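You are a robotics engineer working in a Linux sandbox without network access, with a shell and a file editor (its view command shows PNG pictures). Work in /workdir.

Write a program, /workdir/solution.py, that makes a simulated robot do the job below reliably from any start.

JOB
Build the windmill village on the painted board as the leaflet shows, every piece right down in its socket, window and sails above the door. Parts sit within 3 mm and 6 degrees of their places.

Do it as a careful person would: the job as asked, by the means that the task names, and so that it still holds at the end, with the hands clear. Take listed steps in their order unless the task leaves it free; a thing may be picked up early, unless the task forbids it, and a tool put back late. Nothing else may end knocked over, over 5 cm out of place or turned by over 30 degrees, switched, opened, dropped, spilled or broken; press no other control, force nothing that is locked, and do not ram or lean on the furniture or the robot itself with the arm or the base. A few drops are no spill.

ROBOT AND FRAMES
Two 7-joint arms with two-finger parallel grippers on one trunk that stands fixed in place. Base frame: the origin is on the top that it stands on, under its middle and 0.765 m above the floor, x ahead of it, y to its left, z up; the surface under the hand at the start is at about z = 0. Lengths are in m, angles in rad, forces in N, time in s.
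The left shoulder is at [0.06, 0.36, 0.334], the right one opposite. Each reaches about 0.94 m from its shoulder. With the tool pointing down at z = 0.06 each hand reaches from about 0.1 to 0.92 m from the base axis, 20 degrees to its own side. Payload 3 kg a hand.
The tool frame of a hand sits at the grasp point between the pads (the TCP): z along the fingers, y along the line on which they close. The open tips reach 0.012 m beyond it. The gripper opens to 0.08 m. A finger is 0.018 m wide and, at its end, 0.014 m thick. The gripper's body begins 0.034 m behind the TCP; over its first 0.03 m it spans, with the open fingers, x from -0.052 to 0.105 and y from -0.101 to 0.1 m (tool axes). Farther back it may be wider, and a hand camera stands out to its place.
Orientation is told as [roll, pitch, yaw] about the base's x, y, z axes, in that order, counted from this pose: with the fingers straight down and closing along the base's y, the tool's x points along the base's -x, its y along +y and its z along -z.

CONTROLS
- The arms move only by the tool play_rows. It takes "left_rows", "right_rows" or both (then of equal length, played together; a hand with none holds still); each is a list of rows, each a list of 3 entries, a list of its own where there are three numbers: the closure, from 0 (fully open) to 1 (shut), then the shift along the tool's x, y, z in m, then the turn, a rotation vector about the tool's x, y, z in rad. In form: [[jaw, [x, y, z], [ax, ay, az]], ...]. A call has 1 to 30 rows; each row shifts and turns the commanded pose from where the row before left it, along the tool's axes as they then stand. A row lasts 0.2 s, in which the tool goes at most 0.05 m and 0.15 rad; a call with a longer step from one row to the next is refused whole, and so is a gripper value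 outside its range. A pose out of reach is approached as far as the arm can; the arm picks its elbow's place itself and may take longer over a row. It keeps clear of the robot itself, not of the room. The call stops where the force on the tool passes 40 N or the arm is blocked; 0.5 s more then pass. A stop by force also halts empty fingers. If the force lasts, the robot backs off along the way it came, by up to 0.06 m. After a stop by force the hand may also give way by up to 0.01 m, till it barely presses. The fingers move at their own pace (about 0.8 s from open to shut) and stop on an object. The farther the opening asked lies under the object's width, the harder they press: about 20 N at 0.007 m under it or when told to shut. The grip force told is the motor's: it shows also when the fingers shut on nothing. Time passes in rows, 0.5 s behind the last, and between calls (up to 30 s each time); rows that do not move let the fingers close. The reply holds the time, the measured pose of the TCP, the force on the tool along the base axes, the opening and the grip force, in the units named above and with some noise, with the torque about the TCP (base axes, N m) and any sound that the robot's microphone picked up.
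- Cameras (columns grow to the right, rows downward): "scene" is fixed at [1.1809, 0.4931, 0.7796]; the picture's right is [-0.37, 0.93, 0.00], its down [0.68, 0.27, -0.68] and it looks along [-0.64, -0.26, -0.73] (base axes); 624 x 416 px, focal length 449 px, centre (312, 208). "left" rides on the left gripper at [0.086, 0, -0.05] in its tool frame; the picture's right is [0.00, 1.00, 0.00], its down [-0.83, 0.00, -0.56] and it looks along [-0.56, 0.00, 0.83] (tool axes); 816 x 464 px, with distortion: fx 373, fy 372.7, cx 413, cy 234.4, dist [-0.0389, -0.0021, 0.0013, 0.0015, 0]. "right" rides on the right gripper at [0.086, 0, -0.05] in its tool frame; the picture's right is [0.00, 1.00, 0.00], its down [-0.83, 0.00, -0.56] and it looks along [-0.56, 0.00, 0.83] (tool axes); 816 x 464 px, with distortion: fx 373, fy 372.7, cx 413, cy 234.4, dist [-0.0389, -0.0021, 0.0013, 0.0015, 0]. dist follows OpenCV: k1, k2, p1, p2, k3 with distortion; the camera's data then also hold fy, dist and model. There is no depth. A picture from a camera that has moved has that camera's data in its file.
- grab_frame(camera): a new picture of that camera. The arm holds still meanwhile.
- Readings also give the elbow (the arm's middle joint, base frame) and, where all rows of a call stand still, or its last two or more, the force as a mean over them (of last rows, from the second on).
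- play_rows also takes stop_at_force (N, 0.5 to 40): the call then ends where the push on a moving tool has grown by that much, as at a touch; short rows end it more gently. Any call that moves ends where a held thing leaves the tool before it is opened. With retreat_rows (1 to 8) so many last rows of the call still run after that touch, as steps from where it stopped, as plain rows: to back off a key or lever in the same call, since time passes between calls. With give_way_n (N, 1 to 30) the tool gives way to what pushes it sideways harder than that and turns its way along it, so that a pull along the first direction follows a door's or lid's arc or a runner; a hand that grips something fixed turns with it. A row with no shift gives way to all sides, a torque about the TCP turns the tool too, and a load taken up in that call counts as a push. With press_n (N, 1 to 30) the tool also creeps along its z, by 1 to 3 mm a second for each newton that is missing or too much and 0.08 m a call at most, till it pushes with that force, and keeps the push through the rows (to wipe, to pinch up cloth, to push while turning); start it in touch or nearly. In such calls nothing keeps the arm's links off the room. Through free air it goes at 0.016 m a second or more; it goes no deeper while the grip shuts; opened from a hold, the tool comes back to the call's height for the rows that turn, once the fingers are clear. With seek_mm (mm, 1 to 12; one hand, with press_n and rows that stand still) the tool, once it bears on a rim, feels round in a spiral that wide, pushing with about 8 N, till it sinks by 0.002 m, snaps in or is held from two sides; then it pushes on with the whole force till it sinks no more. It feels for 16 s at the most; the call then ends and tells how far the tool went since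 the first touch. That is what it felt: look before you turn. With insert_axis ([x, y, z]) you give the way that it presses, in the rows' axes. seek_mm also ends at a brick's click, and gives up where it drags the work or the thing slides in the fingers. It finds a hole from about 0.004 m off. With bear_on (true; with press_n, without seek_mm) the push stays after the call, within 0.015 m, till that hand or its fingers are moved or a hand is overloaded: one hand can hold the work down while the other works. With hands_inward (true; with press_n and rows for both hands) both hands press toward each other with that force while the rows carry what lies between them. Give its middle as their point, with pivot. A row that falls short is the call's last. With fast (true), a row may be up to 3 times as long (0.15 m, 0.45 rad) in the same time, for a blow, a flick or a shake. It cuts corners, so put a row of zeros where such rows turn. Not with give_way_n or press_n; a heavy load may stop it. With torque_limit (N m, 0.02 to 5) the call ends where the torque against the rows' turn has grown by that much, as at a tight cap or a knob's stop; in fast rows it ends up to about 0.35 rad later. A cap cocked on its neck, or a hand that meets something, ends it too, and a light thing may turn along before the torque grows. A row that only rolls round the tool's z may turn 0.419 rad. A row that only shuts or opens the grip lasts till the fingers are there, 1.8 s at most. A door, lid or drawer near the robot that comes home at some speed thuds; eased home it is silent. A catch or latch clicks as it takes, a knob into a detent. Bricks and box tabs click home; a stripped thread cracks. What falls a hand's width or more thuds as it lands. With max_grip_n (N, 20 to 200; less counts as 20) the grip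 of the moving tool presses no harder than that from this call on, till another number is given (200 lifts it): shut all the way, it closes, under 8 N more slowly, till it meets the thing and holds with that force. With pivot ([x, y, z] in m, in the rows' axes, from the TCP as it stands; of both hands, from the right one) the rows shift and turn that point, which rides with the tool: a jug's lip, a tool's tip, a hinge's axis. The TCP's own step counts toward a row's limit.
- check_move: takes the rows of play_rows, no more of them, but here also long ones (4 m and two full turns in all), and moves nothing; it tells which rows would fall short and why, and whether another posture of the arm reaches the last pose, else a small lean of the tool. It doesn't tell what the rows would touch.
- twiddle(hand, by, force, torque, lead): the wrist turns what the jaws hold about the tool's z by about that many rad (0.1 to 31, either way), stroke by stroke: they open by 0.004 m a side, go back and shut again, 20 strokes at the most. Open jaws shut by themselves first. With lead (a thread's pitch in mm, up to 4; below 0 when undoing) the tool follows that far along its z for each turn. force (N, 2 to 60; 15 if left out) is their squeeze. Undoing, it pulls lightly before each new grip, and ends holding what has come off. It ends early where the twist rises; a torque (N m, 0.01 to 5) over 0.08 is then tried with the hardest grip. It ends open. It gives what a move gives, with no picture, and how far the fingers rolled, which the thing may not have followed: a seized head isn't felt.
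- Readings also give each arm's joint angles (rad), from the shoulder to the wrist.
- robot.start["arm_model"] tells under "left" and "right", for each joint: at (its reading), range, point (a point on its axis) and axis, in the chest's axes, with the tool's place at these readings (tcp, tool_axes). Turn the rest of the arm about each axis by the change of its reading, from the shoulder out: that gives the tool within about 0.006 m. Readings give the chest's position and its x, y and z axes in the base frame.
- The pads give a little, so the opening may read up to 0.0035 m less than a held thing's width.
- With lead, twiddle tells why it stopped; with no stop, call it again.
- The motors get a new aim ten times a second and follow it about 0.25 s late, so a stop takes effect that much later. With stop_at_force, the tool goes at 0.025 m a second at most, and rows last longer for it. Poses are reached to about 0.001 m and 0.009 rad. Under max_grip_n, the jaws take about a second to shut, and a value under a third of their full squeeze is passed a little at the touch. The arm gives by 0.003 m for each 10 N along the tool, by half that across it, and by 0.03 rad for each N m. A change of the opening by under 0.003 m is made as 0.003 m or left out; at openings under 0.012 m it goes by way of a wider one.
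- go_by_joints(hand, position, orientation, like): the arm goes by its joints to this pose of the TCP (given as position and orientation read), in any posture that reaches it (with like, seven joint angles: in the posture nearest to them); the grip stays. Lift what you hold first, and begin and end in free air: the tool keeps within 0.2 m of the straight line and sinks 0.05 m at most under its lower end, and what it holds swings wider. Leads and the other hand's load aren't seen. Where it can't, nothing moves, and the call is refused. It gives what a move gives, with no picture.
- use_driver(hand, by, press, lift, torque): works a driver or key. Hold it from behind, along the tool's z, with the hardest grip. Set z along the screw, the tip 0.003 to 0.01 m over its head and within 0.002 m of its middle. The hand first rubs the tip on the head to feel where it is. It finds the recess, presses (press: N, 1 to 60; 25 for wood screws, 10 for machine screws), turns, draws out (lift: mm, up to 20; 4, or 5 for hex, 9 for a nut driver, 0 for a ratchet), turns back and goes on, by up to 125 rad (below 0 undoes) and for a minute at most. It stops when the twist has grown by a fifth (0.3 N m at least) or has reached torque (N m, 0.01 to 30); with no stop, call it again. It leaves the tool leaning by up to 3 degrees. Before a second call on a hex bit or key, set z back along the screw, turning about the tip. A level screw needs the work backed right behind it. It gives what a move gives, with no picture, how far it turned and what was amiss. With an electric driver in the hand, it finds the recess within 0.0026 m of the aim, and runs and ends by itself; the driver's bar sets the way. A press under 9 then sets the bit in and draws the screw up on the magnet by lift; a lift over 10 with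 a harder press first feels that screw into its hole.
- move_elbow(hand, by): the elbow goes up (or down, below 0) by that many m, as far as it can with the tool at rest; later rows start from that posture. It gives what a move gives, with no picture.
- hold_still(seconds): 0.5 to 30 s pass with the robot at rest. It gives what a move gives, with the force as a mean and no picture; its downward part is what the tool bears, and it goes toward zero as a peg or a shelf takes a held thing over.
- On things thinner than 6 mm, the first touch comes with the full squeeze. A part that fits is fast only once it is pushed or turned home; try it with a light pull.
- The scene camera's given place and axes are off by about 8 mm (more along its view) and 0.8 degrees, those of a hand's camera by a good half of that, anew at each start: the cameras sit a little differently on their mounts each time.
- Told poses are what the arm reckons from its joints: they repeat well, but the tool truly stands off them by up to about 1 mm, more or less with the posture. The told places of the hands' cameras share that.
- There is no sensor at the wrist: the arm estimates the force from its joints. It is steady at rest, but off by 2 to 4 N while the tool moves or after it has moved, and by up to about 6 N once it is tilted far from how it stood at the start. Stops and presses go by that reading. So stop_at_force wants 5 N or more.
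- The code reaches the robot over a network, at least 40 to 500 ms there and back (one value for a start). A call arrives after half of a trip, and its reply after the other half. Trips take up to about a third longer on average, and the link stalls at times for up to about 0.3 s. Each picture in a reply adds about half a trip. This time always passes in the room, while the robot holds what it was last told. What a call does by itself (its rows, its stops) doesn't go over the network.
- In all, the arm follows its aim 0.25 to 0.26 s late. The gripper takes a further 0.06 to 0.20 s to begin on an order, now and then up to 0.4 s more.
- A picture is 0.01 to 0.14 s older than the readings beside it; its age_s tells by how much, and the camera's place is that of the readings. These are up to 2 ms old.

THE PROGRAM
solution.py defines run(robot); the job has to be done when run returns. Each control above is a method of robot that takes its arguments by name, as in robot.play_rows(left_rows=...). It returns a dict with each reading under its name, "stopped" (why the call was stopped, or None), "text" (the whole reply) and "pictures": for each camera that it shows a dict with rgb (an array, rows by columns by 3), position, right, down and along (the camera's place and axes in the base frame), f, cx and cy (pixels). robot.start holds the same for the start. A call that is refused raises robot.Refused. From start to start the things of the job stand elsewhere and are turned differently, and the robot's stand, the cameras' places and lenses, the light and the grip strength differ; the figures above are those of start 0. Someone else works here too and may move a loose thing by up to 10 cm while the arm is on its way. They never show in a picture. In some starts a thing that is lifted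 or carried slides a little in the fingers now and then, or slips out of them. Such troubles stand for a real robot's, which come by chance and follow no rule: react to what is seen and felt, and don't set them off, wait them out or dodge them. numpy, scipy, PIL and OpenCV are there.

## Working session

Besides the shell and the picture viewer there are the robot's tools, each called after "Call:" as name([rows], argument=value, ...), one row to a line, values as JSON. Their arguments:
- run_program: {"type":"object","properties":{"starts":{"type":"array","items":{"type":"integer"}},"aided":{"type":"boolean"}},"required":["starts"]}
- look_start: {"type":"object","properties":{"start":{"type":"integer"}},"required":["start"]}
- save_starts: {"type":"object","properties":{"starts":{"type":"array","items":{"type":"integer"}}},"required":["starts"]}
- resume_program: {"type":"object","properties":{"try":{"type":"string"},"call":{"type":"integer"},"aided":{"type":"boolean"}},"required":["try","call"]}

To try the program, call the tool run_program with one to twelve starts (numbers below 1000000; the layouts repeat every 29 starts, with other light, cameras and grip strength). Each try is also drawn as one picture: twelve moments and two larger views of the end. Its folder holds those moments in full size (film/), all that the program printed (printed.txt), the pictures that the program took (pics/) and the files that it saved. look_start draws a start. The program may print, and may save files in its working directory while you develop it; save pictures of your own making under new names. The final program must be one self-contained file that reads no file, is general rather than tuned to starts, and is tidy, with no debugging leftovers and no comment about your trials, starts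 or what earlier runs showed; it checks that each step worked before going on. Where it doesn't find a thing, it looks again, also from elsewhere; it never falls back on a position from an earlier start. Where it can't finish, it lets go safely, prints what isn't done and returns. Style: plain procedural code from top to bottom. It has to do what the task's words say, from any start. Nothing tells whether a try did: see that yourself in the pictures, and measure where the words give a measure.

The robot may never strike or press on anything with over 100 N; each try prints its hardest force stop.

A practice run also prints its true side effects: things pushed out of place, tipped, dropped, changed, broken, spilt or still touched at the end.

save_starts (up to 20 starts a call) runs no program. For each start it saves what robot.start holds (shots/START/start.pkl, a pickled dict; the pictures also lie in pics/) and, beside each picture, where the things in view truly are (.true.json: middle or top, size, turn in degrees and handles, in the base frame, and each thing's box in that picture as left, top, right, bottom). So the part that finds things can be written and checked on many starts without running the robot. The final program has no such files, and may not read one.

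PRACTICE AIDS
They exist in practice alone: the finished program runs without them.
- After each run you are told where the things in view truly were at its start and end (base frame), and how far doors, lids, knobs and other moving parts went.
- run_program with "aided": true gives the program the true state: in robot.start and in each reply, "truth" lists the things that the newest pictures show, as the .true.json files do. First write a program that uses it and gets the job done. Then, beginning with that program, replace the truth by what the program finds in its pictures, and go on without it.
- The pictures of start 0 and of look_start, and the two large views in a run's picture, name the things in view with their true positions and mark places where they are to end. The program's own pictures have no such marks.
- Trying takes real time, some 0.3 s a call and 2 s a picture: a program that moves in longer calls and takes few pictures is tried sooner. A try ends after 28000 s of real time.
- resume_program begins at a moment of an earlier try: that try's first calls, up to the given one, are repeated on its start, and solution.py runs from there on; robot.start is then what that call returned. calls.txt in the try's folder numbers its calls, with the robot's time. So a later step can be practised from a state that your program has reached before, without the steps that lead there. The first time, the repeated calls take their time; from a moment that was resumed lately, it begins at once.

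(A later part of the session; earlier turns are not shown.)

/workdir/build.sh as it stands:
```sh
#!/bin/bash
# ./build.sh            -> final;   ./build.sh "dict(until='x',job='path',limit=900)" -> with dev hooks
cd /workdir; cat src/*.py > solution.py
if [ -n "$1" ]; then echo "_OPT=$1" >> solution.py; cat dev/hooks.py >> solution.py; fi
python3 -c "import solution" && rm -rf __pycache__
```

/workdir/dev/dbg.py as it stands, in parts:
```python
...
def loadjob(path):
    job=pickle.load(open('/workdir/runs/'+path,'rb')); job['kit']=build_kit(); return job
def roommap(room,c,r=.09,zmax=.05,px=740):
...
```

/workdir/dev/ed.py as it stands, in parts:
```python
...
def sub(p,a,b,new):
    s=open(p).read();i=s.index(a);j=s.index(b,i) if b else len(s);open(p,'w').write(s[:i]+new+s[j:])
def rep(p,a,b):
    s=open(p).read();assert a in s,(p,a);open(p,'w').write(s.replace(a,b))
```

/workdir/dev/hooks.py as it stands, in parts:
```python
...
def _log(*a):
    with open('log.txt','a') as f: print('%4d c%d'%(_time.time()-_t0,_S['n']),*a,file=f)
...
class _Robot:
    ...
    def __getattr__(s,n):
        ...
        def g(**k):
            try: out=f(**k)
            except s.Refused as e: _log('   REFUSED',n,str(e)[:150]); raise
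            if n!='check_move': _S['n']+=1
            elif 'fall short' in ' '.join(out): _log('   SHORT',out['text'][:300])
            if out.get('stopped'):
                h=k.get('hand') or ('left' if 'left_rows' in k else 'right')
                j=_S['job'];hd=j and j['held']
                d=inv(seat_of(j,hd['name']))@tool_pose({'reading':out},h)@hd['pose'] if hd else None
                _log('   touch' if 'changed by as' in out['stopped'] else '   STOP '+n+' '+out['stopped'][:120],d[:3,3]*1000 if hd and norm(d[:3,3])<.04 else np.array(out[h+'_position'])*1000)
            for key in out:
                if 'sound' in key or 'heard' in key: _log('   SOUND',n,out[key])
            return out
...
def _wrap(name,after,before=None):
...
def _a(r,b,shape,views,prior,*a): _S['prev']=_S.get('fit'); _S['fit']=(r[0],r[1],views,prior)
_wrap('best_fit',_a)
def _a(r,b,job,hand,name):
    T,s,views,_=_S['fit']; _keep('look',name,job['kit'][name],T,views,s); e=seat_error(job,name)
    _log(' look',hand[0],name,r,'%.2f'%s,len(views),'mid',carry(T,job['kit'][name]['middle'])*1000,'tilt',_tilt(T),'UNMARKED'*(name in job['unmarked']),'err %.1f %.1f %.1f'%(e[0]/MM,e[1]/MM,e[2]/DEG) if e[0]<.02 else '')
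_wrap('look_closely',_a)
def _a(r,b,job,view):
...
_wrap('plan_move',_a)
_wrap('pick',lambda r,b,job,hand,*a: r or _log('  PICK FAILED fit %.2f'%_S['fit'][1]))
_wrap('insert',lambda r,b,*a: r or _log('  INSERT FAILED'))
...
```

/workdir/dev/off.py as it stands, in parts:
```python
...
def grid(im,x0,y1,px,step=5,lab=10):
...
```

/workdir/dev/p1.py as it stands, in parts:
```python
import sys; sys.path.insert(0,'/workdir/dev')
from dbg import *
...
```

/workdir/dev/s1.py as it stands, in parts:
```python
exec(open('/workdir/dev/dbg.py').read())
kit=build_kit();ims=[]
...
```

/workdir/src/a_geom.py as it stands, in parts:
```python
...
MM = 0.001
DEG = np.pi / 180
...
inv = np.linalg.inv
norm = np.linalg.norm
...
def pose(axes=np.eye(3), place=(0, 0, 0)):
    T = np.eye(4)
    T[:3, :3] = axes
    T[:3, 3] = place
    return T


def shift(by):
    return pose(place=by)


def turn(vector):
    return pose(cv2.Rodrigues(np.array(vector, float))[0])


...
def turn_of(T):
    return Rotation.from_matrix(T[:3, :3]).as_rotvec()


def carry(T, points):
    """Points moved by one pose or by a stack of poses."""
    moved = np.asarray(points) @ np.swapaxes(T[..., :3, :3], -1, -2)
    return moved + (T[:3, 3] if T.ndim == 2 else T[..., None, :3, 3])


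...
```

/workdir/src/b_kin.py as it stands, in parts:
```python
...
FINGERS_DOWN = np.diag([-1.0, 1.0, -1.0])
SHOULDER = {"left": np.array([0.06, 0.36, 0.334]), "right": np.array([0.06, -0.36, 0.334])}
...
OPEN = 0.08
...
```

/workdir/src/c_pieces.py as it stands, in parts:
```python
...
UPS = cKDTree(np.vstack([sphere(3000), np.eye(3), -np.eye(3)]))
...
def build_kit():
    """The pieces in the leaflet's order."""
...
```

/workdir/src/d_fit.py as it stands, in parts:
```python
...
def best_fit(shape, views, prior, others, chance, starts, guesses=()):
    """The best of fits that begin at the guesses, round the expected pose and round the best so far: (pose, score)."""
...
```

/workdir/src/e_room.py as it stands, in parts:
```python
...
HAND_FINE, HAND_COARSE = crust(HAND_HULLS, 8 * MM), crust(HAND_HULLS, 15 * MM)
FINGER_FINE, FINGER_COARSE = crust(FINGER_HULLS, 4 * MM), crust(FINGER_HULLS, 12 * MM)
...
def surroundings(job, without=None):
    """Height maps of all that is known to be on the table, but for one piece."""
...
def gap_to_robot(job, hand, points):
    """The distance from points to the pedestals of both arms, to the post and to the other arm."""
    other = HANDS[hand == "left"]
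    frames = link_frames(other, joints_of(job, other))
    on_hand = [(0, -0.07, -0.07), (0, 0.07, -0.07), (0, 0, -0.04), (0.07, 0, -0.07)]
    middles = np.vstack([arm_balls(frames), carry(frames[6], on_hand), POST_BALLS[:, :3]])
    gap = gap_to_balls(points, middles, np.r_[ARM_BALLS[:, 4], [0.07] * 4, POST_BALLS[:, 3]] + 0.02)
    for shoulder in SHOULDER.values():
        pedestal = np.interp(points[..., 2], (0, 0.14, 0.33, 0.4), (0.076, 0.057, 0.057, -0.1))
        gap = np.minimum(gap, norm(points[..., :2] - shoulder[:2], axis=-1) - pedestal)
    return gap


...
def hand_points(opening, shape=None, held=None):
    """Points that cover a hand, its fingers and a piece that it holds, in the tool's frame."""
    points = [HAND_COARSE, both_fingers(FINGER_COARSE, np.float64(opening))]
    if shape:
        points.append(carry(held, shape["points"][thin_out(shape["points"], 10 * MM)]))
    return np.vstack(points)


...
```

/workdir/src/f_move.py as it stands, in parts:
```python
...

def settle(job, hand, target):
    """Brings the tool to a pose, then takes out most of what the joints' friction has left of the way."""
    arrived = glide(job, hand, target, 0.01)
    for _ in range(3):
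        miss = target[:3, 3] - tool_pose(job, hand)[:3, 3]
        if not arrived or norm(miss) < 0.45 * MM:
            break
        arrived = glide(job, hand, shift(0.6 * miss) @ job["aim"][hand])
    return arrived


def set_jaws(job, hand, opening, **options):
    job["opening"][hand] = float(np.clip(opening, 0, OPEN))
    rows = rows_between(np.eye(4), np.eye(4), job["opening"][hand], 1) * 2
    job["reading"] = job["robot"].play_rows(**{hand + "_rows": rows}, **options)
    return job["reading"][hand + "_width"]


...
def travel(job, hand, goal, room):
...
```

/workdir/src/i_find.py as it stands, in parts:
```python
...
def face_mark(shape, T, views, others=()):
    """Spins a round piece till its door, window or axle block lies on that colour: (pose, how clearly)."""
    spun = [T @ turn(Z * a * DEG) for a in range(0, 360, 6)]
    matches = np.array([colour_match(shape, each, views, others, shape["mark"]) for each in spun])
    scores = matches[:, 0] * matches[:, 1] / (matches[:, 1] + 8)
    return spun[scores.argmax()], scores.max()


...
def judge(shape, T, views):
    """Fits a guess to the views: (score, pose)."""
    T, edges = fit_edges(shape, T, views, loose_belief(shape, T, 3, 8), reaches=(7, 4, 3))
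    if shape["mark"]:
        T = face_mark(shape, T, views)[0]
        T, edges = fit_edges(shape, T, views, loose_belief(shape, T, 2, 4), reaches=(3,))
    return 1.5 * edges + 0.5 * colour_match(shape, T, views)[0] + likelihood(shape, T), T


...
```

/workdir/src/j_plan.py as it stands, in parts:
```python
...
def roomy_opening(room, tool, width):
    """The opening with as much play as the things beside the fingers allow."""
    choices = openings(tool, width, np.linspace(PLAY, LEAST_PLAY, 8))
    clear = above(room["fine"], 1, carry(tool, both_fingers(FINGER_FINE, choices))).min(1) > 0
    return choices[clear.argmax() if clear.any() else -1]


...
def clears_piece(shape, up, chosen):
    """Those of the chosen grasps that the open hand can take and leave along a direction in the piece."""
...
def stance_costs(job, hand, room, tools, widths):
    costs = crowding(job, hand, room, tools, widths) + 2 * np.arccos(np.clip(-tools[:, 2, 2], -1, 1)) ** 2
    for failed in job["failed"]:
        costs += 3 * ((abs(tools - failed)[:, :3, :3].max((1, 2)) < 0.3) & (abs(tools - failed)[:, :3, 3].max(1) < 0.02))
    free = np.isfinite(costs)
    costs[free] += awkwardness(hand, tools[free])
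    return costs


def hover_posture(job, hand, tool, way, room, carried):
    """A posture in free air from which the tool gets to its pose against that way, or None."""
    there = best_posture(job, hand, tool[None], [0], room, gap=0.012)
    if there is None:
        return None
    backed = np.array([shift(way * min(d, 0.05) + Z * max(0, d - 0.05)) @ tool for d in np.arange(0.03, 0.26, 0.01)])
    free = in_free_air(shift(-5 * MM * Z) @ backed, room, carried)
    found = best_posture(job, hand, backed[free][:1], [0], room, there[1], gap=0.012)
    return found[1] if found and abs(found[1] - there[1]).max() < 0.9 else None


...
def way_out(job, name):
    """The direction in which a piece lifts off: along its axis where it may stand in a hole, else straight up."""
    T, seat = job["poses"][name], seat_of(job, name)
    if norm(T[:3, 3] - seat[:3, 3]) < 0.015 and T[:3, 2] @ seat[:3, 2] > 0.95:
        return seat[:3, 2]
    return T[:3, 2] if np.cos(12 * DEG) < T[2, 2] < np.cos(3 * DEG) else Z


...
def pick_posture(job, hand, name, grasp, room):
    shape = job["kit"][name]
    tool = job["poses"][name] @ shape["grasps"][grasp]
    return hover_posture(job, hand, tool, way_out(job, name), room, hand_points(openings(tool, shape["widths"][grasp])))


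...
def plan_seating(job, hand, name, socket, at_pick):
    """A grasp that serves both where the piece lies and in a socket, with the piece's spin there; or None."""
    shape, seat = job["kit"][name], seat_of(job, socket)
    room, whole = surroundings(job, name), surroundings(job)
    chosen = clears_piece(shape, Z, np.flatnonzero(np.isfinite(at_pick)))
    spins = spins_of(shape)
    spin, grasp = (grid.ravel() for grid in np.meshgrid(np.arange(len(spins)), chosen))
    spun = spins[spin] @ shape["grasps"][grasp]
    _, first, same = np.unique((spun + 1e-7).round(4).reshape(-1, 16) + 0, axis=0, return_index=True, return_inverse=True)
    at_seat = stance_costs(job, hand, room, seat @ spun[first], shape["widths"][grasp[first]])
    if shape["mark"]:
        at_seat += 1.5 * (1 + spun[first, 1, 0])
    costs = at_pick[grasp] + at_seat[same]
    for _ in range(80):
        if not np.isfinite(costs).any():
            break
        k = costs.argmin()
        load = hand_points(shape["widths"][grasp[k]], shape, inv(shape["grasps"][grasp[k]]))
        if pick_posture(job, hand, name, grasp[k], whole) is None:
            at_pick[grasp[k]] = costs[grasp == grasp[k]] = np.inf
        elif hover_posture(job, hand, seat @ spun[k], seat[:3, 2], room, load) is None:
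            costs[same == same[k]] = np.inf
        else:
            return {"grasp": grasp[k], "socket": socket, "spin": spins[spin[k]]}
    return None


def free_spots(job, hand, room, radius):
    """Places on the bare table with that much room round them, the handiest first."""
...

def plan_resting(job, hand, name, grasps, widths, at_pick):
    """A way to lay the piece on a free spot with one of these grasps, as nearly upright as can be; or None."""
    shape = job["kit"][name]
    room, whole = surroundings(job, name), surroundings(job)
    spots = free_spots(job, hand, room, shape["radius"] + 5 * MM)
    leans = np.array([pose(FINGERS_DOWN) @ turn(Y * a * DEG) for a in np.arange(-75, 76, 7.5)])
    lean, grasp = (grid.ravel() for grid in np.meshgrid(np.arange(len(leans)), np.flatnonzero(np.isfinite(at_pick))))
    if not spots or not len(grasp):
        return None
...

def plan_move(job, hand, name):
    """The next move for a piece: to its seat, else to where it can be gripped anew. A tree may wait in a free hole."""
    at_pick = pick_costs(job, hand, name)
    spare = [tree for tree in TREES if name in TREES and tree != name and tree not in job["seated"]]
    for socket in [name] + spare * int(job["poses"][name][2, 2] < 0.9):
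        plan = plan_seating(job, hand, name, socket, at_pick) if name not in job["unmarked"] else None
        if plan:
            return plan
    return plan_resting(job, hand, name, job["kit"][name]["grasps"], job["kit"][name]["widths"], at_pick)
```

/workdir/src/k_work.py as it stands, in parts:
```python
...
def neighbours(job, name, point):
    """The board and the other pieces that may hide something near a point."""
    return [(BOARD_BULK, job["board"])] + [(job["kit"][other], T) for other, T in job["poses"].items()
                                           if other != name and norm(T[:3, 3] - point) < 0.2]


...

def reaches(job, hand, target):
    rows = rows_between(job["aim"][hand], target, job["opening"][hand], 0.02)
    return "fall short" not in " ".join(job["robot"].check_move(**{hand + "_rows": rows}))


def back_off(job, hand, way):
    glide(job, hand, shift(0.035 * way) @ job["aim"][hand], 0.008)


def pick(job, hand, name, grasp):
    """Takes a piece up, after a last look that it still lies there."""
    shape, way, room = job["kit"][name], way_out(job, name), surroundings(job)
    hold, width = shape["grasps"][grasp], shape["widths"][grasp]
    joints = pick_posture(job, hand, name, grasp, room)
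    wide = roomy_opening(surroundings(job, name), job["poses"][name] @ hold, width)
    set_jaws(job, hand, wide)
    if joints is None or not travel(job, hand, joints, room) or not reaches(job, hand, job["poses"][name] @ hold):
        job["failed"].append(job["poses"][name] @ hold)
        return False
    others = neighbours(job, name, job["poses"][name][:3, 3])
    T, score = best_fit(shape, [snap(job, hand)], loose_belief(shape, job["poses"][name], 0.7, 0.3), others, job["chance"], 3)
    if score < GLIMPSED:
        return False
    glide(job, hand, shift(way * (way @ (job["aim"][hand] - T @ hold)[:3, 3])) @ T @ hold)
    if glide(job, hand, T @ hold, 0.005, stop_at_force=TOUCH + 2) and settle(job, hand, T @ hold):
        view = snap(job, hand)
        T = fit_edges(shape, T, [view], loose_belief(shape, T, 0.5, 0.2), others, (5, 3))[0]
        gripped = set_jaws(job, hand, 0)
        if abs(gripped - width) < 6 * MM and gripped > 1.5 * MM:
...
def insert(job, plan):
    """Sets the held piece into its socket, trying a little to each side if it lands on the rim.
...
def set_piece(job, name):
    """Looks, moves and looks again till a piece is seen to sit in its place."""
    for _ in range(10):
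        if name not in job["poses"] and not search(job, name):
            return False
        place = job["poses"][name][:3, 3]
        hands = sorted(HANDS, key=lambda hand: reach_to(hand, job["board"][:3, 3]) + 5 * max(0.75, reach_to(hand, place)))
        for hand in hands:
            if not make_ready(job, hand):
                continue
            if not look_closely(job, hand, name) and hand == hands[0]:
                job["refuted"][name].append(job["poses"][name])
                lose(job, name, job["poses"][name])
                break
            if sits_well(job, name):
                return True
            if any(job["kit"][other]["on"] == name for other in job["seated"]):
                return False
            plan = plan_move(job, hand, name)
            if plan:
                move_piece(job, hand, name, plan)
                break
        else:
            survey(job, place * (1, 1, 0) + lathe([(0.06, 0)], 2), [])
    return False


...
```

```bash
cd /workdir && cat dev/ed.py && python3 - <<'EOF'
import sys; sys.path.insert(0,'/workdir/dev')
from ed import *
rep('e_room.py',"(0.076, 0.057, 0.057, -0.1)","(0.088, 0.069, 0.069, -0.1)")
rep('f_move.py','''def settle(job, hand, target):''','''def verdict_on(job, hand, target):
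    """What the robot says of a straight move to a pose, without making it."""
    change = inv(job["aim"][hand]) @ target
    row = [1 - job["opening"][hand] / OPEN, change[:3, 3].tolist(), turn_of(change).tolist()]
    return job["robot"].check_move(**{hand + "_rows": [row]})["text"]


def settle(job, hand, target):''')
rep('j_plan.py','''    for failed in job["failed"]:
        costs += 3 * ((abs(tools - failed)[:, :3, :3].max((1, 2)) < 0.3) & (abs(tools - failed)[:, :3, 3].max(1) < 0.02))
''','''    for failed in job["failed"]:
        unlike = (abs(tools - failed)[:, :3] / (0.3, 0.3, 0.3, 0.02)).max((1, 2))
        costs += 3 * (unlike < 1) + 8 * (unlike < 0.3)
''')
rep('j_plan.py','''    return found[1] if found and abs(found[1] - there[1]).max() < 0.9 else None
''','''    if found is None or abs(found[1] - there[1]).max() > 0.9:
        return None
    cramped = min(norm(tool[:2, 3] - shoulder[:2]) for shoulder in SHOULDER.values()) < 0.3
    return None if cramped and "no clear posture" in verdict_on(job, hand, tool) else found[1]
''')
sub('k_work.py','def reaches(job','def back_off','')
sub('k_work.py','def pick(job','''    others = neighbours(job, name, job["poses"][name][:3, 3])
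    T, score = best_fit(shape, [snap''','''def approach(job, hand, name):
    """Plans a piece's next move and brings the open hand over its grip. Gives the plan, or None."""
    shape, room = job["kit"][name], surroundings(job)
    for _ in range(6):
        plan = plan_move(job, hand, name)
        if plan is None:
            break
        tool = job["poses"][name] @ shape["grasps"][plan["grasp"]]
        set_jaws(job, hand, roomy_opening(surroundings(job, name), tool, shape["widths"][plan["grasp"]]))
        if travel(job, hand, plan["joints"], room) and "fall short" not in verdict_on(job, hand, tool):
            return plan
        job["failed"].append(tool)
    return None


def pick(job, hand, name, grasp):
    """Takes a piece up, after a last look that it still lies there."""
    shape, way, wide = job["kit"][name], way_out(job, name), job["opening"][hand]
    hold, width = shape["grasps"][grasp], shape["widths"][grasp]
''')
rep('j_plan.py','''        if pick_posture(job, hand, name, grasp[k], whole) is None:
            at_pick[grasp[k]]''','''        joints = pick_posture(job, hand, name, grasp[k], whole)
        if joints is None:
            at_pick[grasp[k]]''')
rep('j_plan.py','''{"grasp": grasp[k], "socket": socket, "spin"''','''{"grasp": grasp[k], "joints": joints, "socket": socket, "spin"''')
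sub('j_plan.py','def plan_resting(','def plan_move(','''def ways_to_lay(shape, grasps, at_pick):
    """Poses on the table that the hand can give a piece: (grasps, poses, costs), cheap where it ends upright."""
    leans = np.array([pose(FINGERS_DOWN) @ turn(Y * a * DEG) for a in np.arange(-75, 76, 7.5)])
    lean, grasp = (grid.ravel() for grid in np.meshgrid(np.arange(len(leans)), np.flatnonzero(np.isfinite(at_pick))))
    laid = leans[lean] @ inv(grasps[grasp])
    lowest = (laid[:, 2, :3] @ shape["hull"].T).min(1) + laid[:, 2, 3]
    laid[:, 2, 3] -= lowest
    under_hand = np.minimum(carry(leans, HAND_FINE)[..., 2].min(1) - 8 * MM,
                            carry(leans, FINGER_FINE)[..., 2].min(1) - 3 * MM)
    up = UPS.query(laid[:, 2, :3])[1]
    rest = shape["rest"][up]
    tipping = np.arccos(np.clip((laid[:, 2, :3] * UPS.data[rest]).sum(1), -1, 1))
    costs = (at_pick[grasp] + 2 * np.arccos(-leans[lean, 2, 2]) ** 2 + 12 * np.arccos(UPS.data[rest, 2])
             + 5 * tipping + 150 * (shape["heights"][up] - shape["heights"][rest]))
    return grasp, laid, np.where(under_hand[lean] < lowest, np.inf, costs)


def plan_resting(job, hand, name, grasps, widths, at_pick):
    """A way to lay the piece on a free spot with one of these grasps, as nearly upright as can be; or None."""
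    shape, joints = job["kit"][name], None
    room, whole = surroundings(job, name), surroundings(job)
    spots = free_spots(job, hand, room, shape["radius"] + 5 * MM)
    if not spots or not np.isfinite(at_pick).any():
        return None
    grasp, laid, costs = ways_to_lay(shape, grasps, at_pick)
    places = np.array([shift(spot) @ turn(Z * a * DEG) for spot in spots for a in range(0, 360, 30)])
    for _ in range(150):
        k = costs.argmin()
        if np.isinf(costs[k]):
            break
        costs[k] = np.inf
        if not job["held"]:
            if not len(clears_piece(shape, laid[k, 2, :3], grasp[k:k + 1])):
                continue
            joints = pick_posture(job, hand, name, grasp[k], whole)
            if joints is None:
                costs[grasp == grasp[k]] = np.inf
                continue
        poses, held = places @ laid[k], grasps[grasp[k]]
        there = stance_costs(job, hand, room, poses @ held, np.full(len(poses), widths[grasp[k]]))
        there += np.arange(len(poses)) // 12 * 0.3 + 0.5 * job["chance"].random(len(poses))
        load = hand_points(widths[grasp[k]], shape, inv(held))
        for n in np.argsort(there)[:4]:
            if np.isfinite(there[n]) and hover_posture(job, hand, poses[n] @ held, Z, room, load) is not None:
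                return {"grasp": grasp[k], "joints": joints, "socket": None, "pose": poses[n]}
    return None


''')
rep('k_work.py','''    for _ in range(10):
        if name not in job["poses"] and not search''','''    for tries_left in range(10, -1, -1):
        if name not in job["poses"] and not search''')
rep('k_work.py','''            if any(job["kit"][other]["on"] == name for other in job["seated"]):
                return False
            plan = plan_move(job, hand, name)
''','''            if not tries_left or any(job["kit"][other]["on"] == name for other in job["seated"]):
                return False
            plan = approach(job, hand, name)
''')
rep('k_work.py','''    if shape["mark"]:
        T, clarity = face_mark(shape, T, views, others)
        (job["unmarked"].discard if clarity > 0.2 else job["unmarked"].add)(name)
        return''','''    if shape["mark"] and name not in job["seated"]:
        T, clarity = face_mark(shape, T, views, others)
        (job["unmarked"].discard if clarity > 0.2 else job["unmarked"].add)(name)
    if shape["mark"]:
        return''')
EOF
cat src/i_find.py; sed -n '/^def loose_belief/,/^def /p;/^def belief/,/^def /p' src/d_fit.py
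```

```text
import os
os.chdir('/workdir/src')
def sub(p,a,b,new):
    s=open(p).read();i=s.index(a);j=s.index(b,i) if b else len(s);open(p,'w').write(s[:i]+new+s[j:])
def rep(p,a,b):
    s=open(p).read();assert a in s,(p,a);open(p,'w').write(s.replace(a,b))
# ---------------------------------------------------------------- finding the pieces in coloured points

def attitudes(shape):
    """Directions in a piece that may point up, the likely ones first, leaving out those that look alike."""
    kept = []
    spins = turns(2, np.linspace(0, 2 * np.pi, ROUND if shape["mark"] else shape["alike"], endpoint=False))
    for k, up in enumerate([Z] + [comes_to_rest(shape, up) for up in sphere(30)] + list(sphere(150))):
        if all((spins @ up @ other).max() < np.cos((12 if k <= 30 else 22) * DEG) for other in kept):
            kept.append(up)
    return kept


def top_skin(shape, T):
    """Samples of what shows of a piece from above, and points just outside its plan, in the piece's frame."""
    points = carry(T, shape["points"])
    order = np.argsort(-points[:, 2])
    top = order[thin_out(points[order] * (1, 1, 0), 3 * MM)]
    beside = (points[top, None] + lathe([(7 * MM, 0)], 8)).reshape(-1, 3)
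    beside = beside[cKDTree(points[top, :2]).query(beside[:, :2])[0] > 6.5 * MM]
    return at_most(top, 70), carry(inv(T), at_most(beside, 30))


def plan_of(cloud):
    """A cloud as seen from above: in each cell its top's colour and the span of the tops round about."""
    corner = cloud[:, :2].min(0) - 0.02
    cloud = cloud[np.argsort(cloud[:, 2])]
    cells = ((cloud[:, :2] - corner) / (2 * MM)).astype(int)
    grid = np.full((*(cells.max(0) + 10), 4), -1, np.float32)
    grid[tuple(cells.T)] = cloud[:, 2:]
    around = np.ones((3, 3), np.uint8)
    return {"corner": corner, "high": cv2.dilate(grid[..., 0], around), "colour": np.maximum(grid[..., 1:], 0),
            "low": cv2.erode(np.where(grid[..., 0] > -1, grid[..., 0], np.float32(1)), around)}


def plan_match(plan, paints, paint, points, beside):
    """For stacks of samples on a piece and beside it, how well the plan bears them out."""
    def cells(places):
        found = ((places[..., :2] - plan["corner"]) * (0.5 / MM)).astype(np.int32)
        return tuple(np.clip(found[..., k], 0, plan["high"].shape[k] - 1) for k in (0, 1))

    at, z = cells(points), points[..., 2]
    off = np.maximum(z - plan["high"][at], plan["low"][at] - z)
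    fits = np.clip(1.1 - off / (7 * MM), -0.5, 1)
    fits = np.where(plan["high"][at] > -1, np.minimum(fits, fits * (0.25 + 0.75 * paints[(*at, paint)])), 0.25)
    at = cells(beside)
    goes_on = (plan["low"][at] > np.maximum(beside[..., 2] - 5 * MM, 21 * MM)) * (0.3 + 0.7 * paints[at].max(-1))
    return fits.mean(-1) - 0.7 * goes_on.mean(-1)


def candidates(shape, cloud, plan, chance):
    """The poses at which a piece best explains a part of the cloud, with their scores."""
    palette, paint = np.unique(shape["colours"], axis=0, return_inverse=True)
    paints = np.dstack([cv2.dilate(likeness(plan["colour"], colour) ** 0.5, np.ones((2, 2))) for colour in palette])
    raised = cloud[cloud[:, 2] > 14 * MM]
    raised = raised[thin_out(raised[:, :3], 4 * MM)]
    suits = likeness(raised[:, None, 3:], palette) > 0.1
    spins = turns(2, np.arange(0, 2 * np.pi, 10 * MM / shape["radius"]))
    found = []
    for up in attitudes(shape):
        lying = turned_up(up)
        top, beside = top_skin(shape, lying)
        samples = np.vstack([shape["points"][top], beside])
        heights = shape["points"][top] @ up - (shape["hull"] @ up).min()

        def match(poses):
            return plan_match(plan, paints, paint[top], *np.split(carry(poses, samples), [len(top)], axis=1))

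        poses = []
        for k in at_most(np.argsort(-heights)[2:len(top) // 2], 3):
            floor = raised[:, 2] - heights[k]
            anchors = at_most(raised[suits[:, paint[top[k]]] & (floor > -5 * MM) & (floor < 23 * MM), :3], 300)
            stack = np.tile(np.eye(4), (len(anchors), len(spins), 1, 1))
            stack[..., :3, :3] = spins @ lying[:3, :3]
            stack[..., :3, 3] = anchors[:, None] - stack[..., :3, :3] @ samples[k]
            poses.append(stack.reshape(-1, 4, 4))
        poses = np.vstack(poses)
        scores = match(poses)
        for _ in range(3):
            if not len(scores) or scores.max() < 0.25:
                break
            T = poses[scores.argmax()]
            scores[norm(carry(poses, shape["middle"][None])[:, 0] - carry(T, shape["middle"]), axis=1) < 0.02] = -1
            for spread in (1, 0.6, 0.3):
                nudges = np.tile(np.eye(4), (80, 1, 1))
                nudges[1:, :3, :3] = Rotation.from_rotvec(chance.normal(0, spread * 3 * MM / shape["radius"], (79, 3))).as_matrix()
                nudges[1:, :3, 3] = chance.normal(0, spread * 2 * MM, (79, 3))
                tries = T @ shift(shape["middle"]) @ nudges @ shift(-shape["middle"])
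                T = tries[match(tries).argmax()]
            found.append((match(T[None])[0], T))
    return found


def face_mark(shape, T, views, others=()):
    """Spins a round piece till its door, window or axle block lies on that colour: (pose, how clearly)."""
    spun = [T @ turn(Z * a * DEG) for a in range(0, 360, 6)]
    matches = np.array([colour_match(shape, each, views, others, shape["mark"]) for each in spun])
    scores = matches[:, 0] * matches[:, 1] / (matches[:, 1] + 8)
    return spun[scores.argmax()], scores.max()


def likelihood(shape, T):
    """A bonus for a pose in which the piece would stay, and a penalty for one under the table."""
    up = T[2, :3]
    sunk = max(0, -carry(T, shape["hull"])[:, 2].min() - 2 * MM) / (10 * MM)
    return 0.2 * (up[2] > np.cos(12 * DEG)) + 0.1 * (up @ comes_to_rest(shape, up) > np.cos(12 * DEG)) - sunk


def judge(shape, T, views):
    """Fits a guess to the views: (score, pose)."""
    T, edges = fit_edges(shape, T, views, loose_belief(shape, T, 3, 8), reaches=(7, 4, 3))
    if shape["mark"]:
        T = face_mark(shape, T, views)[0]
        T, edges = fit_edges(shape, T, views, loose_belief(shape, T, 2, 4), reaches=(3,))
    return 1.5 * edges + 0.5 * colour_match(shape, T, views)[0] + likelihood(shape, T), T


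def views_on(scans, point):
    """Of each nearby scan the view that shows a point best, and further views where these are few."""
    ranked = []
    for views, _ in scans:
        showing = [view for view in views if in_sight(view, point + sphere(6) * 0.015, []).all()]
        showing.sort(key=lambda view: -unit(point - view["pose"][:3, 3]) @ view["pose"][:3, 2])
        ranked += [(norm(point - view["pose"][:3, 3]) + 0.3 * k, view) for k, view in enumerate(showing)]
    return [view for _, view in sorted(ranked, key=lambda entry: entry[0])[:4]]


def same_pose(shape, T, other):
    return T[:3, 2] @ other[:3, 2] > 0.9 and shape["tree"].query(carry(inv(T) @ other, shape["points"][:60]))[0].max() < 6 * MM


def squared_up(shape, T):
    """The pose turned upright or onto a flat, if it is nearly so."""
    for up in (Z, comes_to_rest(shape, T[2, :3])):
        if up @ T[2, :3] > np.cos(15 * DEG):
            middle = carry(T, shape["middle"])
            return shift(middle) @ turned_up(T[:3, :3] @ up) @ shift(-middle) @ T
    return T


def on_board(job, points):
    local = carry(inv(job["board"]), points)
    return (abs(local[:, :2]) < BOARD_HALF * MM + 7 * MM).all(1) & (abs(local[:, 2] + 3 * MM) < 9 * MM)


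def on_piece(shape, T, points, distance):
    return np.isfinite(shape["tree"].query(carry(inv(T), points), distance_upper_bound=distance)[0])


def on_pieces(job, points, distance):
    near = np.zeros(len(points), bool)
    for name, T in job["poses"].items():
        near |= on_piece(job["kit"][name], T, points, distance)
    return near


def recognise(job, scans, names):
    """Finds these pieces in the scans, the surest first, and notes their poses."""
    cloud = np.vstack([points for _, points in scans])
    plan = plan_of(cloud)
    cloud = cloud[~on_board(job, cloud[:, :3]) & ~on_pieces(job, cloud[:, :3], 7 * MM)]
    guesses = []
    for name in names:
        shape, tried = job["kit"][name], []
        found = candidates(shape, cloud, plan, job["chance"])
        for score, T in sorted(found, key=lambda entry: -entry[0] - likelihood(shape, entry[1])):
            T = squared_up(shape, T)
            if len(tried) < 8 and not any(same_pose(shape, T, other) for other in tried):
                tried.append(T)
                fit, T = judge(shape, T, views_on(scans, carry(T, shape["middle"])))
                doubts = sum(same_pose(shape, T, other) for other in job["refuted"][name])
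                guesses.append((score + fit - 0.3 * doubts, name, T))
    for score, name, T in sorted(guesses, key=lambda entry: -entry[0]):
        skin = carry(T, job["kit"][name]["points"][:200])
        if score > 1.8 and name not in job["poses"] and on_pieces(job, skin, 5 * MM).mean() < 0.15:
            job["poses"][name] = T


def note_clutter(job, scans):
    """Keeps the heights of all else that the scans show, in place of what was known there."""
    cloud = np.vstack([points for _, points in scans])
    cloud = cloud[~on_board(job, cloud[:, :3])]
    for name, T in job["poses"].items():
        shape = job["kit"][name]
        in_holder = T[2, 2] > 0.95 and shape["tippy"]
        near = on_piece(shape, T, cloud[:, :3], 10 * MM) & (cloud[:, 2] > 30 * MM * in_holder)
        cloud[near, 2] = np.minimum(cloud[near, 2], min(10 * MM, carry(T, shape["hull"])[:, 2].min()))
    tops = relief(cloud[:, :3], 2 * MM, (0,), floor=-1)
    heights = cv2.morphologyEx(cv2.medianBlur(tops["layers"][0][..., 0].copy(), 5), cv2.MORPH_OPEN, np.ones((3, 3), np.uint8))
    cells = np.argwhere(heights > -1)
    kept = job["clutter"]
    for views, _ in scans:
        kept = kept[~in_sight(views[0], kept, []) | (norm(kept - views[0]["pose"][:3, 3], axis=1) > 0.4)]
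    job["clutter"] = np.vstack([kept, np.c_[tops["corner"] + (cells + 0.5) * tops["cell"], heights[tuple(cells.T)]]])


def survey(job, spots, names):
    """Scans the table at these spots and looks there for the pieces named."""
    scans = []
    for spot in sorted(spots, key=lambda spot: nearer_hand(spot) != job["working"]):
        hand = nearer_hand(spot)
        if 0.1 < reach_to(hand, spot) < 0.95 and make_ready(job, hand):
            scans.append(scan(job, hand, spot))
    scans = [found for found in scans if found and len(found[1])]
    if scans:
        for name in names:
            job["poses"].pop(name, None)
        recognise(job, scans, names)
        note_clutter(job, scans)


def lose(job, name, T):
    """Notes that a piece is no longer at that pose."""
    job["poses"].pop(name, None)
    job["last seen"][name] = carry(T, job["kit"][name]["middle"]) * (1, 1, 0)


def search(job, name):
    """Looks for a piece where it was last seen, then round the board, then farther out."""
    if name in job["last seen"]:
        survey(job, job["last seen"][name] + lathe([(0.06, 0)], 3), [name])
    loose = [other for other in job["kit"] if other not in job["seated"]]
    for xs, ys in (((-0.26, 0, 0.27), (-0.22, -0.1, 0.03)), ((-0.42, -0.21, 0, 0.21, 0.42), (-0.32, -0.12, 0.08))):
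        if name not in job["poses"]:
            survey(job, carry(job["board"], box(xs, ys, (0,))), loose)
    return name in job["poses"]


def belief(T, frame, shifts, angles):
    """A pose that is expected, with its spreads (mm, degrees) along and about the axes of a frame."""
    return {"pose": T, "frame": frame, "spread": np.r_[np.ones(3) * shifts * MM, np.ones(3) * angles * DEG]}


def loose_belief(shape, T, shifts=5, angles=10):
def loose_belief(shape, T, shifts=5, angles=10):
    return belief(T, shift(carry(T, shape["middle"])), shifts, angles)


def departure(prior, T):
```

```bash
cd /workdir && python3 - <<'EOF'
p='dev/dbg.py';s=open(p).read()
s=s.replace("job['kit']=build_kit(); return job","job['kit']=build_kit(); job['robot']=type('R',(),{'check_move':lambda s,**k:{'text':''}})(); return job")
open(p,'w').write(s)
p='dev/hooks.py';s=open(p).read()
s=s.replace("elif 'fall short' in ' '.join(out): _log('   SHORT',out['text'][:300])","elif 'no clear' in out['text']: _S['noclear']=_S.get('noclear',0)+1")
s=s.replace("_wrap('pick',","""def _a(r,b,job,hand,name):
    if len(job['failed'])>b or _S.get('noclear'): _log('  approach',bool(r),'refused',len(job['failed'])-b,'no-clear',_S.pop('noclear',0))
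_wrap('approach',_a,lambda job,*a:len(job['failed']))
_wrap('pick',""")
open(p,'w').write(s)
EOF
./build.sh "dict(limit=900,quiet=2)"
```

```text
(no output)
```

Call:
run_program(starts=[30,36])

```text
start 30: the program ran to its end; ended at 1716 s after 1196 calls; force stops 0; side effects: none; picture: runs/019_start30/film.png
truly, at the start (base frame, m): painted village board middle [0.549, 0.183, 0.01], turned 180.0 degrees; mill tower foot middle [0.756, 0.404, 0.038], turned -146.0 degrees; mill tower top middle [0.864, 0.401, 0.033], turned 129.0 degrees; well roof middle [0.871, 0.2, 0.027], turned 145.0 degrees; mill roof middle [0.754, 0.305, 0.034], turned -121.0 degrees; sail cross middle [0.343, 0.304, 0.03], turned -89.0 degrees; tall cypress middle [0.35, 0.208, 0.071], turned 179.0 degrees; stone well middle [0.846, 0.281, 0.024], turned -60.0 degrees; stone bridge middle [0.244, 0.473, 0.02], turned -125.0 degrees; little olive tree middle [0.198, 0.182, 0.042], turned 178.0 degrees; clay donkey middle [0.186, 0.365, 0.037], turned -92.0 degrees; short cypress middle [0.67, 0.364, 0.013], turned 60.0 degrees; windmill leaflet middle [0.527, -0.073, 0.133], turned 172.0 degrees; flower bunch middle [0.926, -0.019, 0.254], turned 90.0 degrees; flower jug middle [0.946, -0.001, 0.101], turned 40.0 degrees; village piece tray middle [0.282, 0.319, 0.014], turned 179.0 degrees
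truly, at the end (base frame, m): painted village board middle [0.549, 0.183, 0.01], turned -180.0 degrees; mill tower foot middle [0.594, 0.148, 0.04], turned -180.0 degrees; mill tower top middle [0.595, 0.142, 0.087], turned -179.0 degrees; well roof middle [0.871, 0.2, 0.027], turned 145.0 degrees; mill roof middle [0.595, 0.145, 0.13], turned -180.0 degrees; sail cross middle [0.595, 0.176, 0.133], turned 178.0 degrees; tall cypress middle [0.527, 0.115, 0.073], turned 23.0 degrees; stone well middle [0.632, 0.23, 0.026], turned -135.0 degrees; stone bridge middle [0.244, 0.473, 0.02], turned -125.0 degrees; little olive tree middle [0.454, 0.133, 0.044], turned 170.0 degrees; clay donkey middle [0.186, 0.365, 0.037], turned -92.0 degrees; short cypress middle [0.652, 0.117, 0.053], turned -24.0 degrees
Not done: well roof, stone bridge, donkey

start 36: the program ran to its end; ended at 1166 s after 837 calls; force stops 0; side effects: none; picture: runs/019_start36/film.png
truly, at the start (base frame, m): painted village board middle [0.592, -0.151, 0.01], turned 92.0 degrees; mill tower foot middle [0.706, -0.347, 0.038], turned 2.0 degrees; mill tower top middle [0.811, -0.417, 0.033], turned 106.0 degrees; well roof middle [0.668, -0.416, 0.039], turned 90.0 degrees; mill roof middle [0.862, -0.218, 0.026], turned -156.0 degrees; sail cross middle [0.718, 0.257, 0.022], turned 90.0 degrees; tall cypress middle [0.61, 0.05, 0.071], turned 90.0 degrees; stone well middle [0.707, -0.431, 0.024], turned -137.0 degrees; stone bridge middle [0.866, 0.166, 0.02], turned 151.0 degrees; little olive tree middle [0.533, 0.118, 0.034], turned 52.0 degrees; clay donkey middle [0.657, 0.143, 0.037], turned 140.0 degrees; short cypress middle [0.773, -0.265, 0.012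], turned 67.0 degrees; windmill leaflet middle [0.351, -0.137, 0.133], turned 87.0 degrees; flower bunch middle [0.381, -0.526, 0.254], turned 0.0 degrees; village piece tray middle [0.72, 0.12, 0.014], turned 90.0 degrees; flower jug middle [0.399, -0.546, 0.101], turned -50.0 degrees
truly, at the end (base frame, m): painted village board middle [0.592, -0.151, 0.01], turned 92.0 degrees; mill tower foot middle [0.559, -0.197, 0.04], turned 91.0 degrees; mill tower top middle [0.553, -0.197, 0.087], turned 92.0 degrees; well roof middle [0.668, -0.416, 0.039], turned 90.0 degrees; mill roof middle [0.557, -0.196, 0.13], turned 93.0 degrees; sail cross middle [0.718, 0.257, 0.022], turned 90.0 degrees; tall cypress middle [0.523, -0.131, 0.073], turned -176.0 degrees; stone well middle [0.707, -0.431, 0.024], turned -137.0 degrees; stone bridge middle [0.859, 0.165, 0.02], turned 154.0 degrees; little olive tree middle [0.533, 0.118, 0.034], turned 52.0 degrees; clay donkey middle [0.644, 0.16, 0.037], turned 135.0 degrees; short cypress middle [0.496, -0.336, 0.012], turned -60.0 degrees; flower bunch middle [0.381, -0.526, 0.254], turned 0.0 degrees; windmill leaflet middle [0.351, -0.137, 0.133], turned 87.0 degrees
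Not done: short cypress, olive tree, sail cross, stone well, well roof, stone bridge, donkey
```

```bash
cd /workdir && cat runs/019_start30/log.txt | cut -c1-170
```

```text
  52 c32 == tower foot
  98 c60 calibrate left True -0.0 -2.8 6.3 0.5 0.1 0.3 board 549.3 183.1 18.7 -0.0 -0.0 -180.0
 346 c196 recognise 9 scans; missing []
 373 c203  look l tower foot True 0.83 2 mid [756.7 404.6  38. ] tilt 0  
 375 c203   plan l tower foot w 55 at [ 0.  0. 47.] tilts 0 0
 415 c231    touch [-0.1  0.   1. ]
 418 c233    release at -0.5 0.2 0.9 0.5 -0.1 0.1
 430 c242  look l tower foot True 0.86 2 mid [595.2 147.5  40.5] tilt 0  err 0.7 0.0 0.3
 430 c242 == tower top
 457 c256  look l tower top True 0.85 4 mid [864.6 401.1  33.2] tilt 0  
 459 c256   plan l tower top w 53 at [ 0.  0. 39.] tilts 7 7
 499 c280    touch [0.1 0.5 1.6]
 502 c282    release at 0.1 0.6 1.8 0.6 -0.1 -0.1
 517 c292  look l tower top True 0.81 2 mid [595.  142.   87.2] tilt 0  err 1.0 0.1 0.4
 517 c292 == mill roof
 527 c298  look l mill roof True 0.86 2 mid [754.3 305.3  34.6] tilt 1  
 527 c298   plan l mill roof w 57 at [ 0.  -1.6 19.3] tilts 15 15
 575 c327    touch [-0.9 -0.   0. ]
 580 c329    release at -0.8 0.5 0.1 1.2 0.1 0.2
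 592 c337  look l mill roof True 0.84 2 mid [595.4 145.6 130.8] tilt 1  err 0.5 0.5 1.0
 592 c337 == tall cypress
 604 c344  look l tall cypress True 0.86 2 mid [350.2 207.2  70.7] tilt 0  
 607 c344   plan l tall cypress w 21 at [ 0.  0. 92.] tilts 15 15
 652 c369    touch [-0.4  0.3 -0.6]
 665 c377    release at -0.3 -0.2 0.7 -0.0 0.2 -150.1
 680 c387  look l tall cypress True 0.84 2 mid [527.8 115.4  73.1] tilt 0  err 0.3 0.0 0.2
 680 c387 == short cypress
 690 c394  look l short cypress True 0.85 2 mid [670.9 363.9  12.9] tilt 86  
 691 c394   plan l short cypress w 26 at [ 7.1 -1.9 44.3] tilts 26 60
 760 c439    touch [1.6 0.  0.6]
 770 c445    release at 0.2 -0.4 2.5 0.8 -0.3 -135.0
 788 c455  look l short cypress True 0.82 2 mid [652.3 116.6  53.4] tilt 0  err 0.6 0.6 0.2
 788 c455 == olive tree
 804 c464  look l olive tree True 0.78 2 mid [198.6 181.9  41.6] tilt 0  
 808 c464   plan l olive tree w 49 at [ 0.  0. 51.] tilts 7 7
 832 c482    REFUSED go_by_joints it found no way there; nothing moved
 836 c483    REFUSED go_by_joints it found no way there; nothing moved
 837 c483    REFUSED go_by_joints it found no way there; nothing moved
 837 c483   TRAVEL FAILED
 837 c483   INSERT FAILED
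 838 c483    REFUSED go_by_joints it found no way there; nothing moved
 839 c483    REFUSED go_by_joints it found no way there; nothing moved
 840 c483    REFUSED go_by_joints it found no way there; nothing moved
 840 c483   TRAVEL FAILED
 840 c483   LAY FAILED
 850 c487    touch [198.7 181.8  58.8]
 867 c499  look l olive tree True 0.79 2 mid [198.7 180.6  41.9] tilt 0  
 871 c499   plan l olive tree w 49 at [ 0.  0. 51.] tilts 7 7
 894 c515    REFUSED go_by_joints it found no way there; nothing moved
 896 c515    REFUSED go_by_joints it found no way there; nothing moved
 906 c519    held True skin d 1.5 0.5 -1.6 -3.8 2.8 -3.4 w 47.0
 924 c532    touch [-0.6  0.  -0.4]
 935 c540    release at 0.3 -0.2 1.3 0.4 0.3 149.9
 950 c550  look l olive tree True 0.76 2 mid [454.  133.3  44.4] tilt 1  err 0.1 0.1 0.9
 950 c550 == sail cross
 958 c556  look l sail cross True 0.83 2 mid [343.5 304.   28.9] tilt 0  
 960 c556   plan l sail cross w 16 at [-2.3 -0.6 42.8] tilts 52 31
 973 c569    held False 0.41 0.49 d -2.6 -0.6 3.7 4.7 0.1 -5.0 w 15.1
 985 c574    held True 0.69 0.85 d 1.6 1.2 -3.1 1.8 1.4 -0.4 w 15.1
 997 c581    roof 0.3 score 0.64
1002 c584    roof 0.3 score 0.63
1007 c587    roof 0.2 score 0.62
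1014 c590    roof -0.4 score 0.59
1022 c593    release at 0.8 0.6 0.2 0.3 -0.4 -89.7
1036 c602  look l sail cross True 0.79 2 mid [595.5 175.3 132.6] tilt 83  err 0.6 -0.1 2.4
1036 c602 == stone well
1048 c609  look l stone well True 0.86 2 mid [846.4 280.7  24. ] tilt 0  
1049 c609   plan l stone well w 34 at [ 0.6 -2.2 33.5] tilts 23 22
1069 c625    held True 0.68 0.73 d -1.0 -0.6 1.9 0.5 4.6 0.6 w 32.8
1079 c629    held True 0.77 0.85 d 1.6 -0.1 -2.3 -0.4 -4.6 -0.1 w 32.8
1112 c650    touch [-0.3  0.4 -0.2]
1115 c652    release at -0.4 0.1 -0.4 -0.2 0.2 -15.2
1130 c662  look l stone well True 0.87 2 mid [632.4 230.7  26.2] tilt 0  err 0.6 -0.3 0.2
1130 c662 == well roof
1143 c669  look l well roof True 0.83 2 mid [871.9 200.5  27.4] tilt 99  
1144 c669   NO PLAN left well roof
1197 c704 calibrate right True -2.9 3.0 4.7 0.2 -0.0 0.5 board 549.2 183.2 19.0 -0.2 -0.1 180.0
1197 c704  look r well roof False 0.83 2 mid [871.9 200.5  27.4] tilt 99  
1198 c704   NO PLAN right well roof
1252 c738 recognise 2 scans; missing []
1266 c745  look l well roof True 0.83 2 mid [871.9 200.4  27.8] tilt 99  
1267 c745   NO PLAN left well roof
1272 c747  look r well roof False 0.83 2 mid [871.9 200.4  27.8] tilt 99  
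1272 c747   NO PLAN right well roof
1320 c779 recognise 2 scans; missing []
1334 c786  look l well roof True 0.83 2 mid [871.9 200.5  27.8] tilt 99  
1335 c786   NO PLAN left well roof
1340 c788  look r well roof False 0.83 2 mid [871.9 200.5  27.8] tilt 99  
1340 c788   NO PLAN right well roof
1388 c820 recognise 2 scans; missing []
1402 c827  look l well roof True 0.82 2 mid [871.8 200.4  27.6] tilt 99  
1403 c827   NO PLAN left well roof
1408 c829  look r well roof False 0.82 2 mid [871.8 200.4  27.6] tilt 99  
1408 c829   NO PLAN right well roof
1457 c861 recognise 2 scans; missing []
1471 c868  look l well roof True 0.82 2 mid [871.8 200.3  27.4] tilt 99  
1472 c868   NO PLAN left well roof
1477 c870  look r well roof False 0.82 2 mid [871.8 200.3  27.4] tilt 99  
1478 c870   NO PLAN right well roof
1525 c902 recognise 2 scans; missing []
1540 c909  look l well roof True 0.83 2 mid [871.9 200.7  27.6] tilt 99  
1541 c909   NO PLAN left well roof
1545 c911  look r well roof False 0.83 2 mid [871.9 200.7  27.6] tilt 99  
1546 c911   NO PLAN right well roof
1592 c943 recognise 2 scans; missing []
1607 c950  look l well roof True 0.83 2 mid [871.8 200.4  27.7] tilt 99  
1608 c950   NO PLAN left well roof
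1612 c952  look r well roof False 0.83 2 mid [871.8 200.4  27.7] tilt 99  
1613 c952   NO PLAN right well roof
1660 c984 recognise 2 scans; missing []
1675 c991  look l well roof True 0.83 2 mid [872.  200.5  27.7] tilt 99  
1676 c991   NO PLAN left well roof
1681 c993  look r well roof False 0.83 2 mid [872.  200.5  27.7] tilt 99  
1681 c993   NO PLAN right well roof
1731 c1025 recognise 2 scans; missing []
1745 c1032  look l well roof True 0.83 2 mid [871.8 200.6  27.6] tilt 99  
1746 c1032   NO PLAN left well roof
1751 c1034  look r well roof False 0.83 2 mid [871.8 200.6  27.6] tilt 99  
1752 c1034   NO PLAN right well roof
1799 c1066 recognise 2 scans; missing []
1813 c1073  look l well roof True 0.82 2 mid [871.8 200.4  27.6] tilt 99  
1814 c1073   NO PLAN left well roof
1819 c1075  look r well roof False 0.82 2 mid [871.8 200.4  27.6] tilt 99  
1819 c1075   NO PLAN right well roof
1865 c1107 recognise 2 scans; missing []
1879 c1114  look l well roof True 0.83 2 mid [871.7 200.3  27.6] tilt 99  
1879 c1114 GAVE UP well roof
1879 c1114 == tower foot
1891 c1122  look l tower foot True 0.82 2 mid [594.5 147.8  40.5] tilt 1  err 0.9 0.3 1.0
1891 c1122 == tower top
1907 c1131  look l tower top True 0.82 2 mid [594.8 142.1  87.9] tilt 1  err 1.8 0.4 2.4
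1907 c1131 == mill roof
1917 c1137  look l mill roof True 0.85 2 mid [594.5 144.6 130.9] tilt 0  err 1.0 -0.1 0.6
1917 c1137 == tall cypress
1927 c1143  look l tall cypress True 0.84 2 mid [527.2 115.   73. ] tilt 0  err 0.3 0.4 0.4
1927 c1143 == short cypress
1937 c1150  look l short cypress True 0.88 2 mid [652.4 116.8  53.3] tilt 0  err 0.6 0.4 0.1
1937 c1150 == olive tree
1947 c1157  look l olive tree True 0.79 2 mid [453.  132.7  43.6] tilt 1  err 1.8 0.0 1.2
1947 c1157 == sail cross
1959 c1164  look l sail cross True 0.80 2 mid [595.1 175.2 132.9] tilt 83  err 0.2 0.7 2.9
1959 c1164 == stone well
1970 c1172  look l stone well True 0.87 2 mid [632.3 230.7  26.3] tilt 0  err 0.5 -0.2 0.1
1975 c1175 end
```

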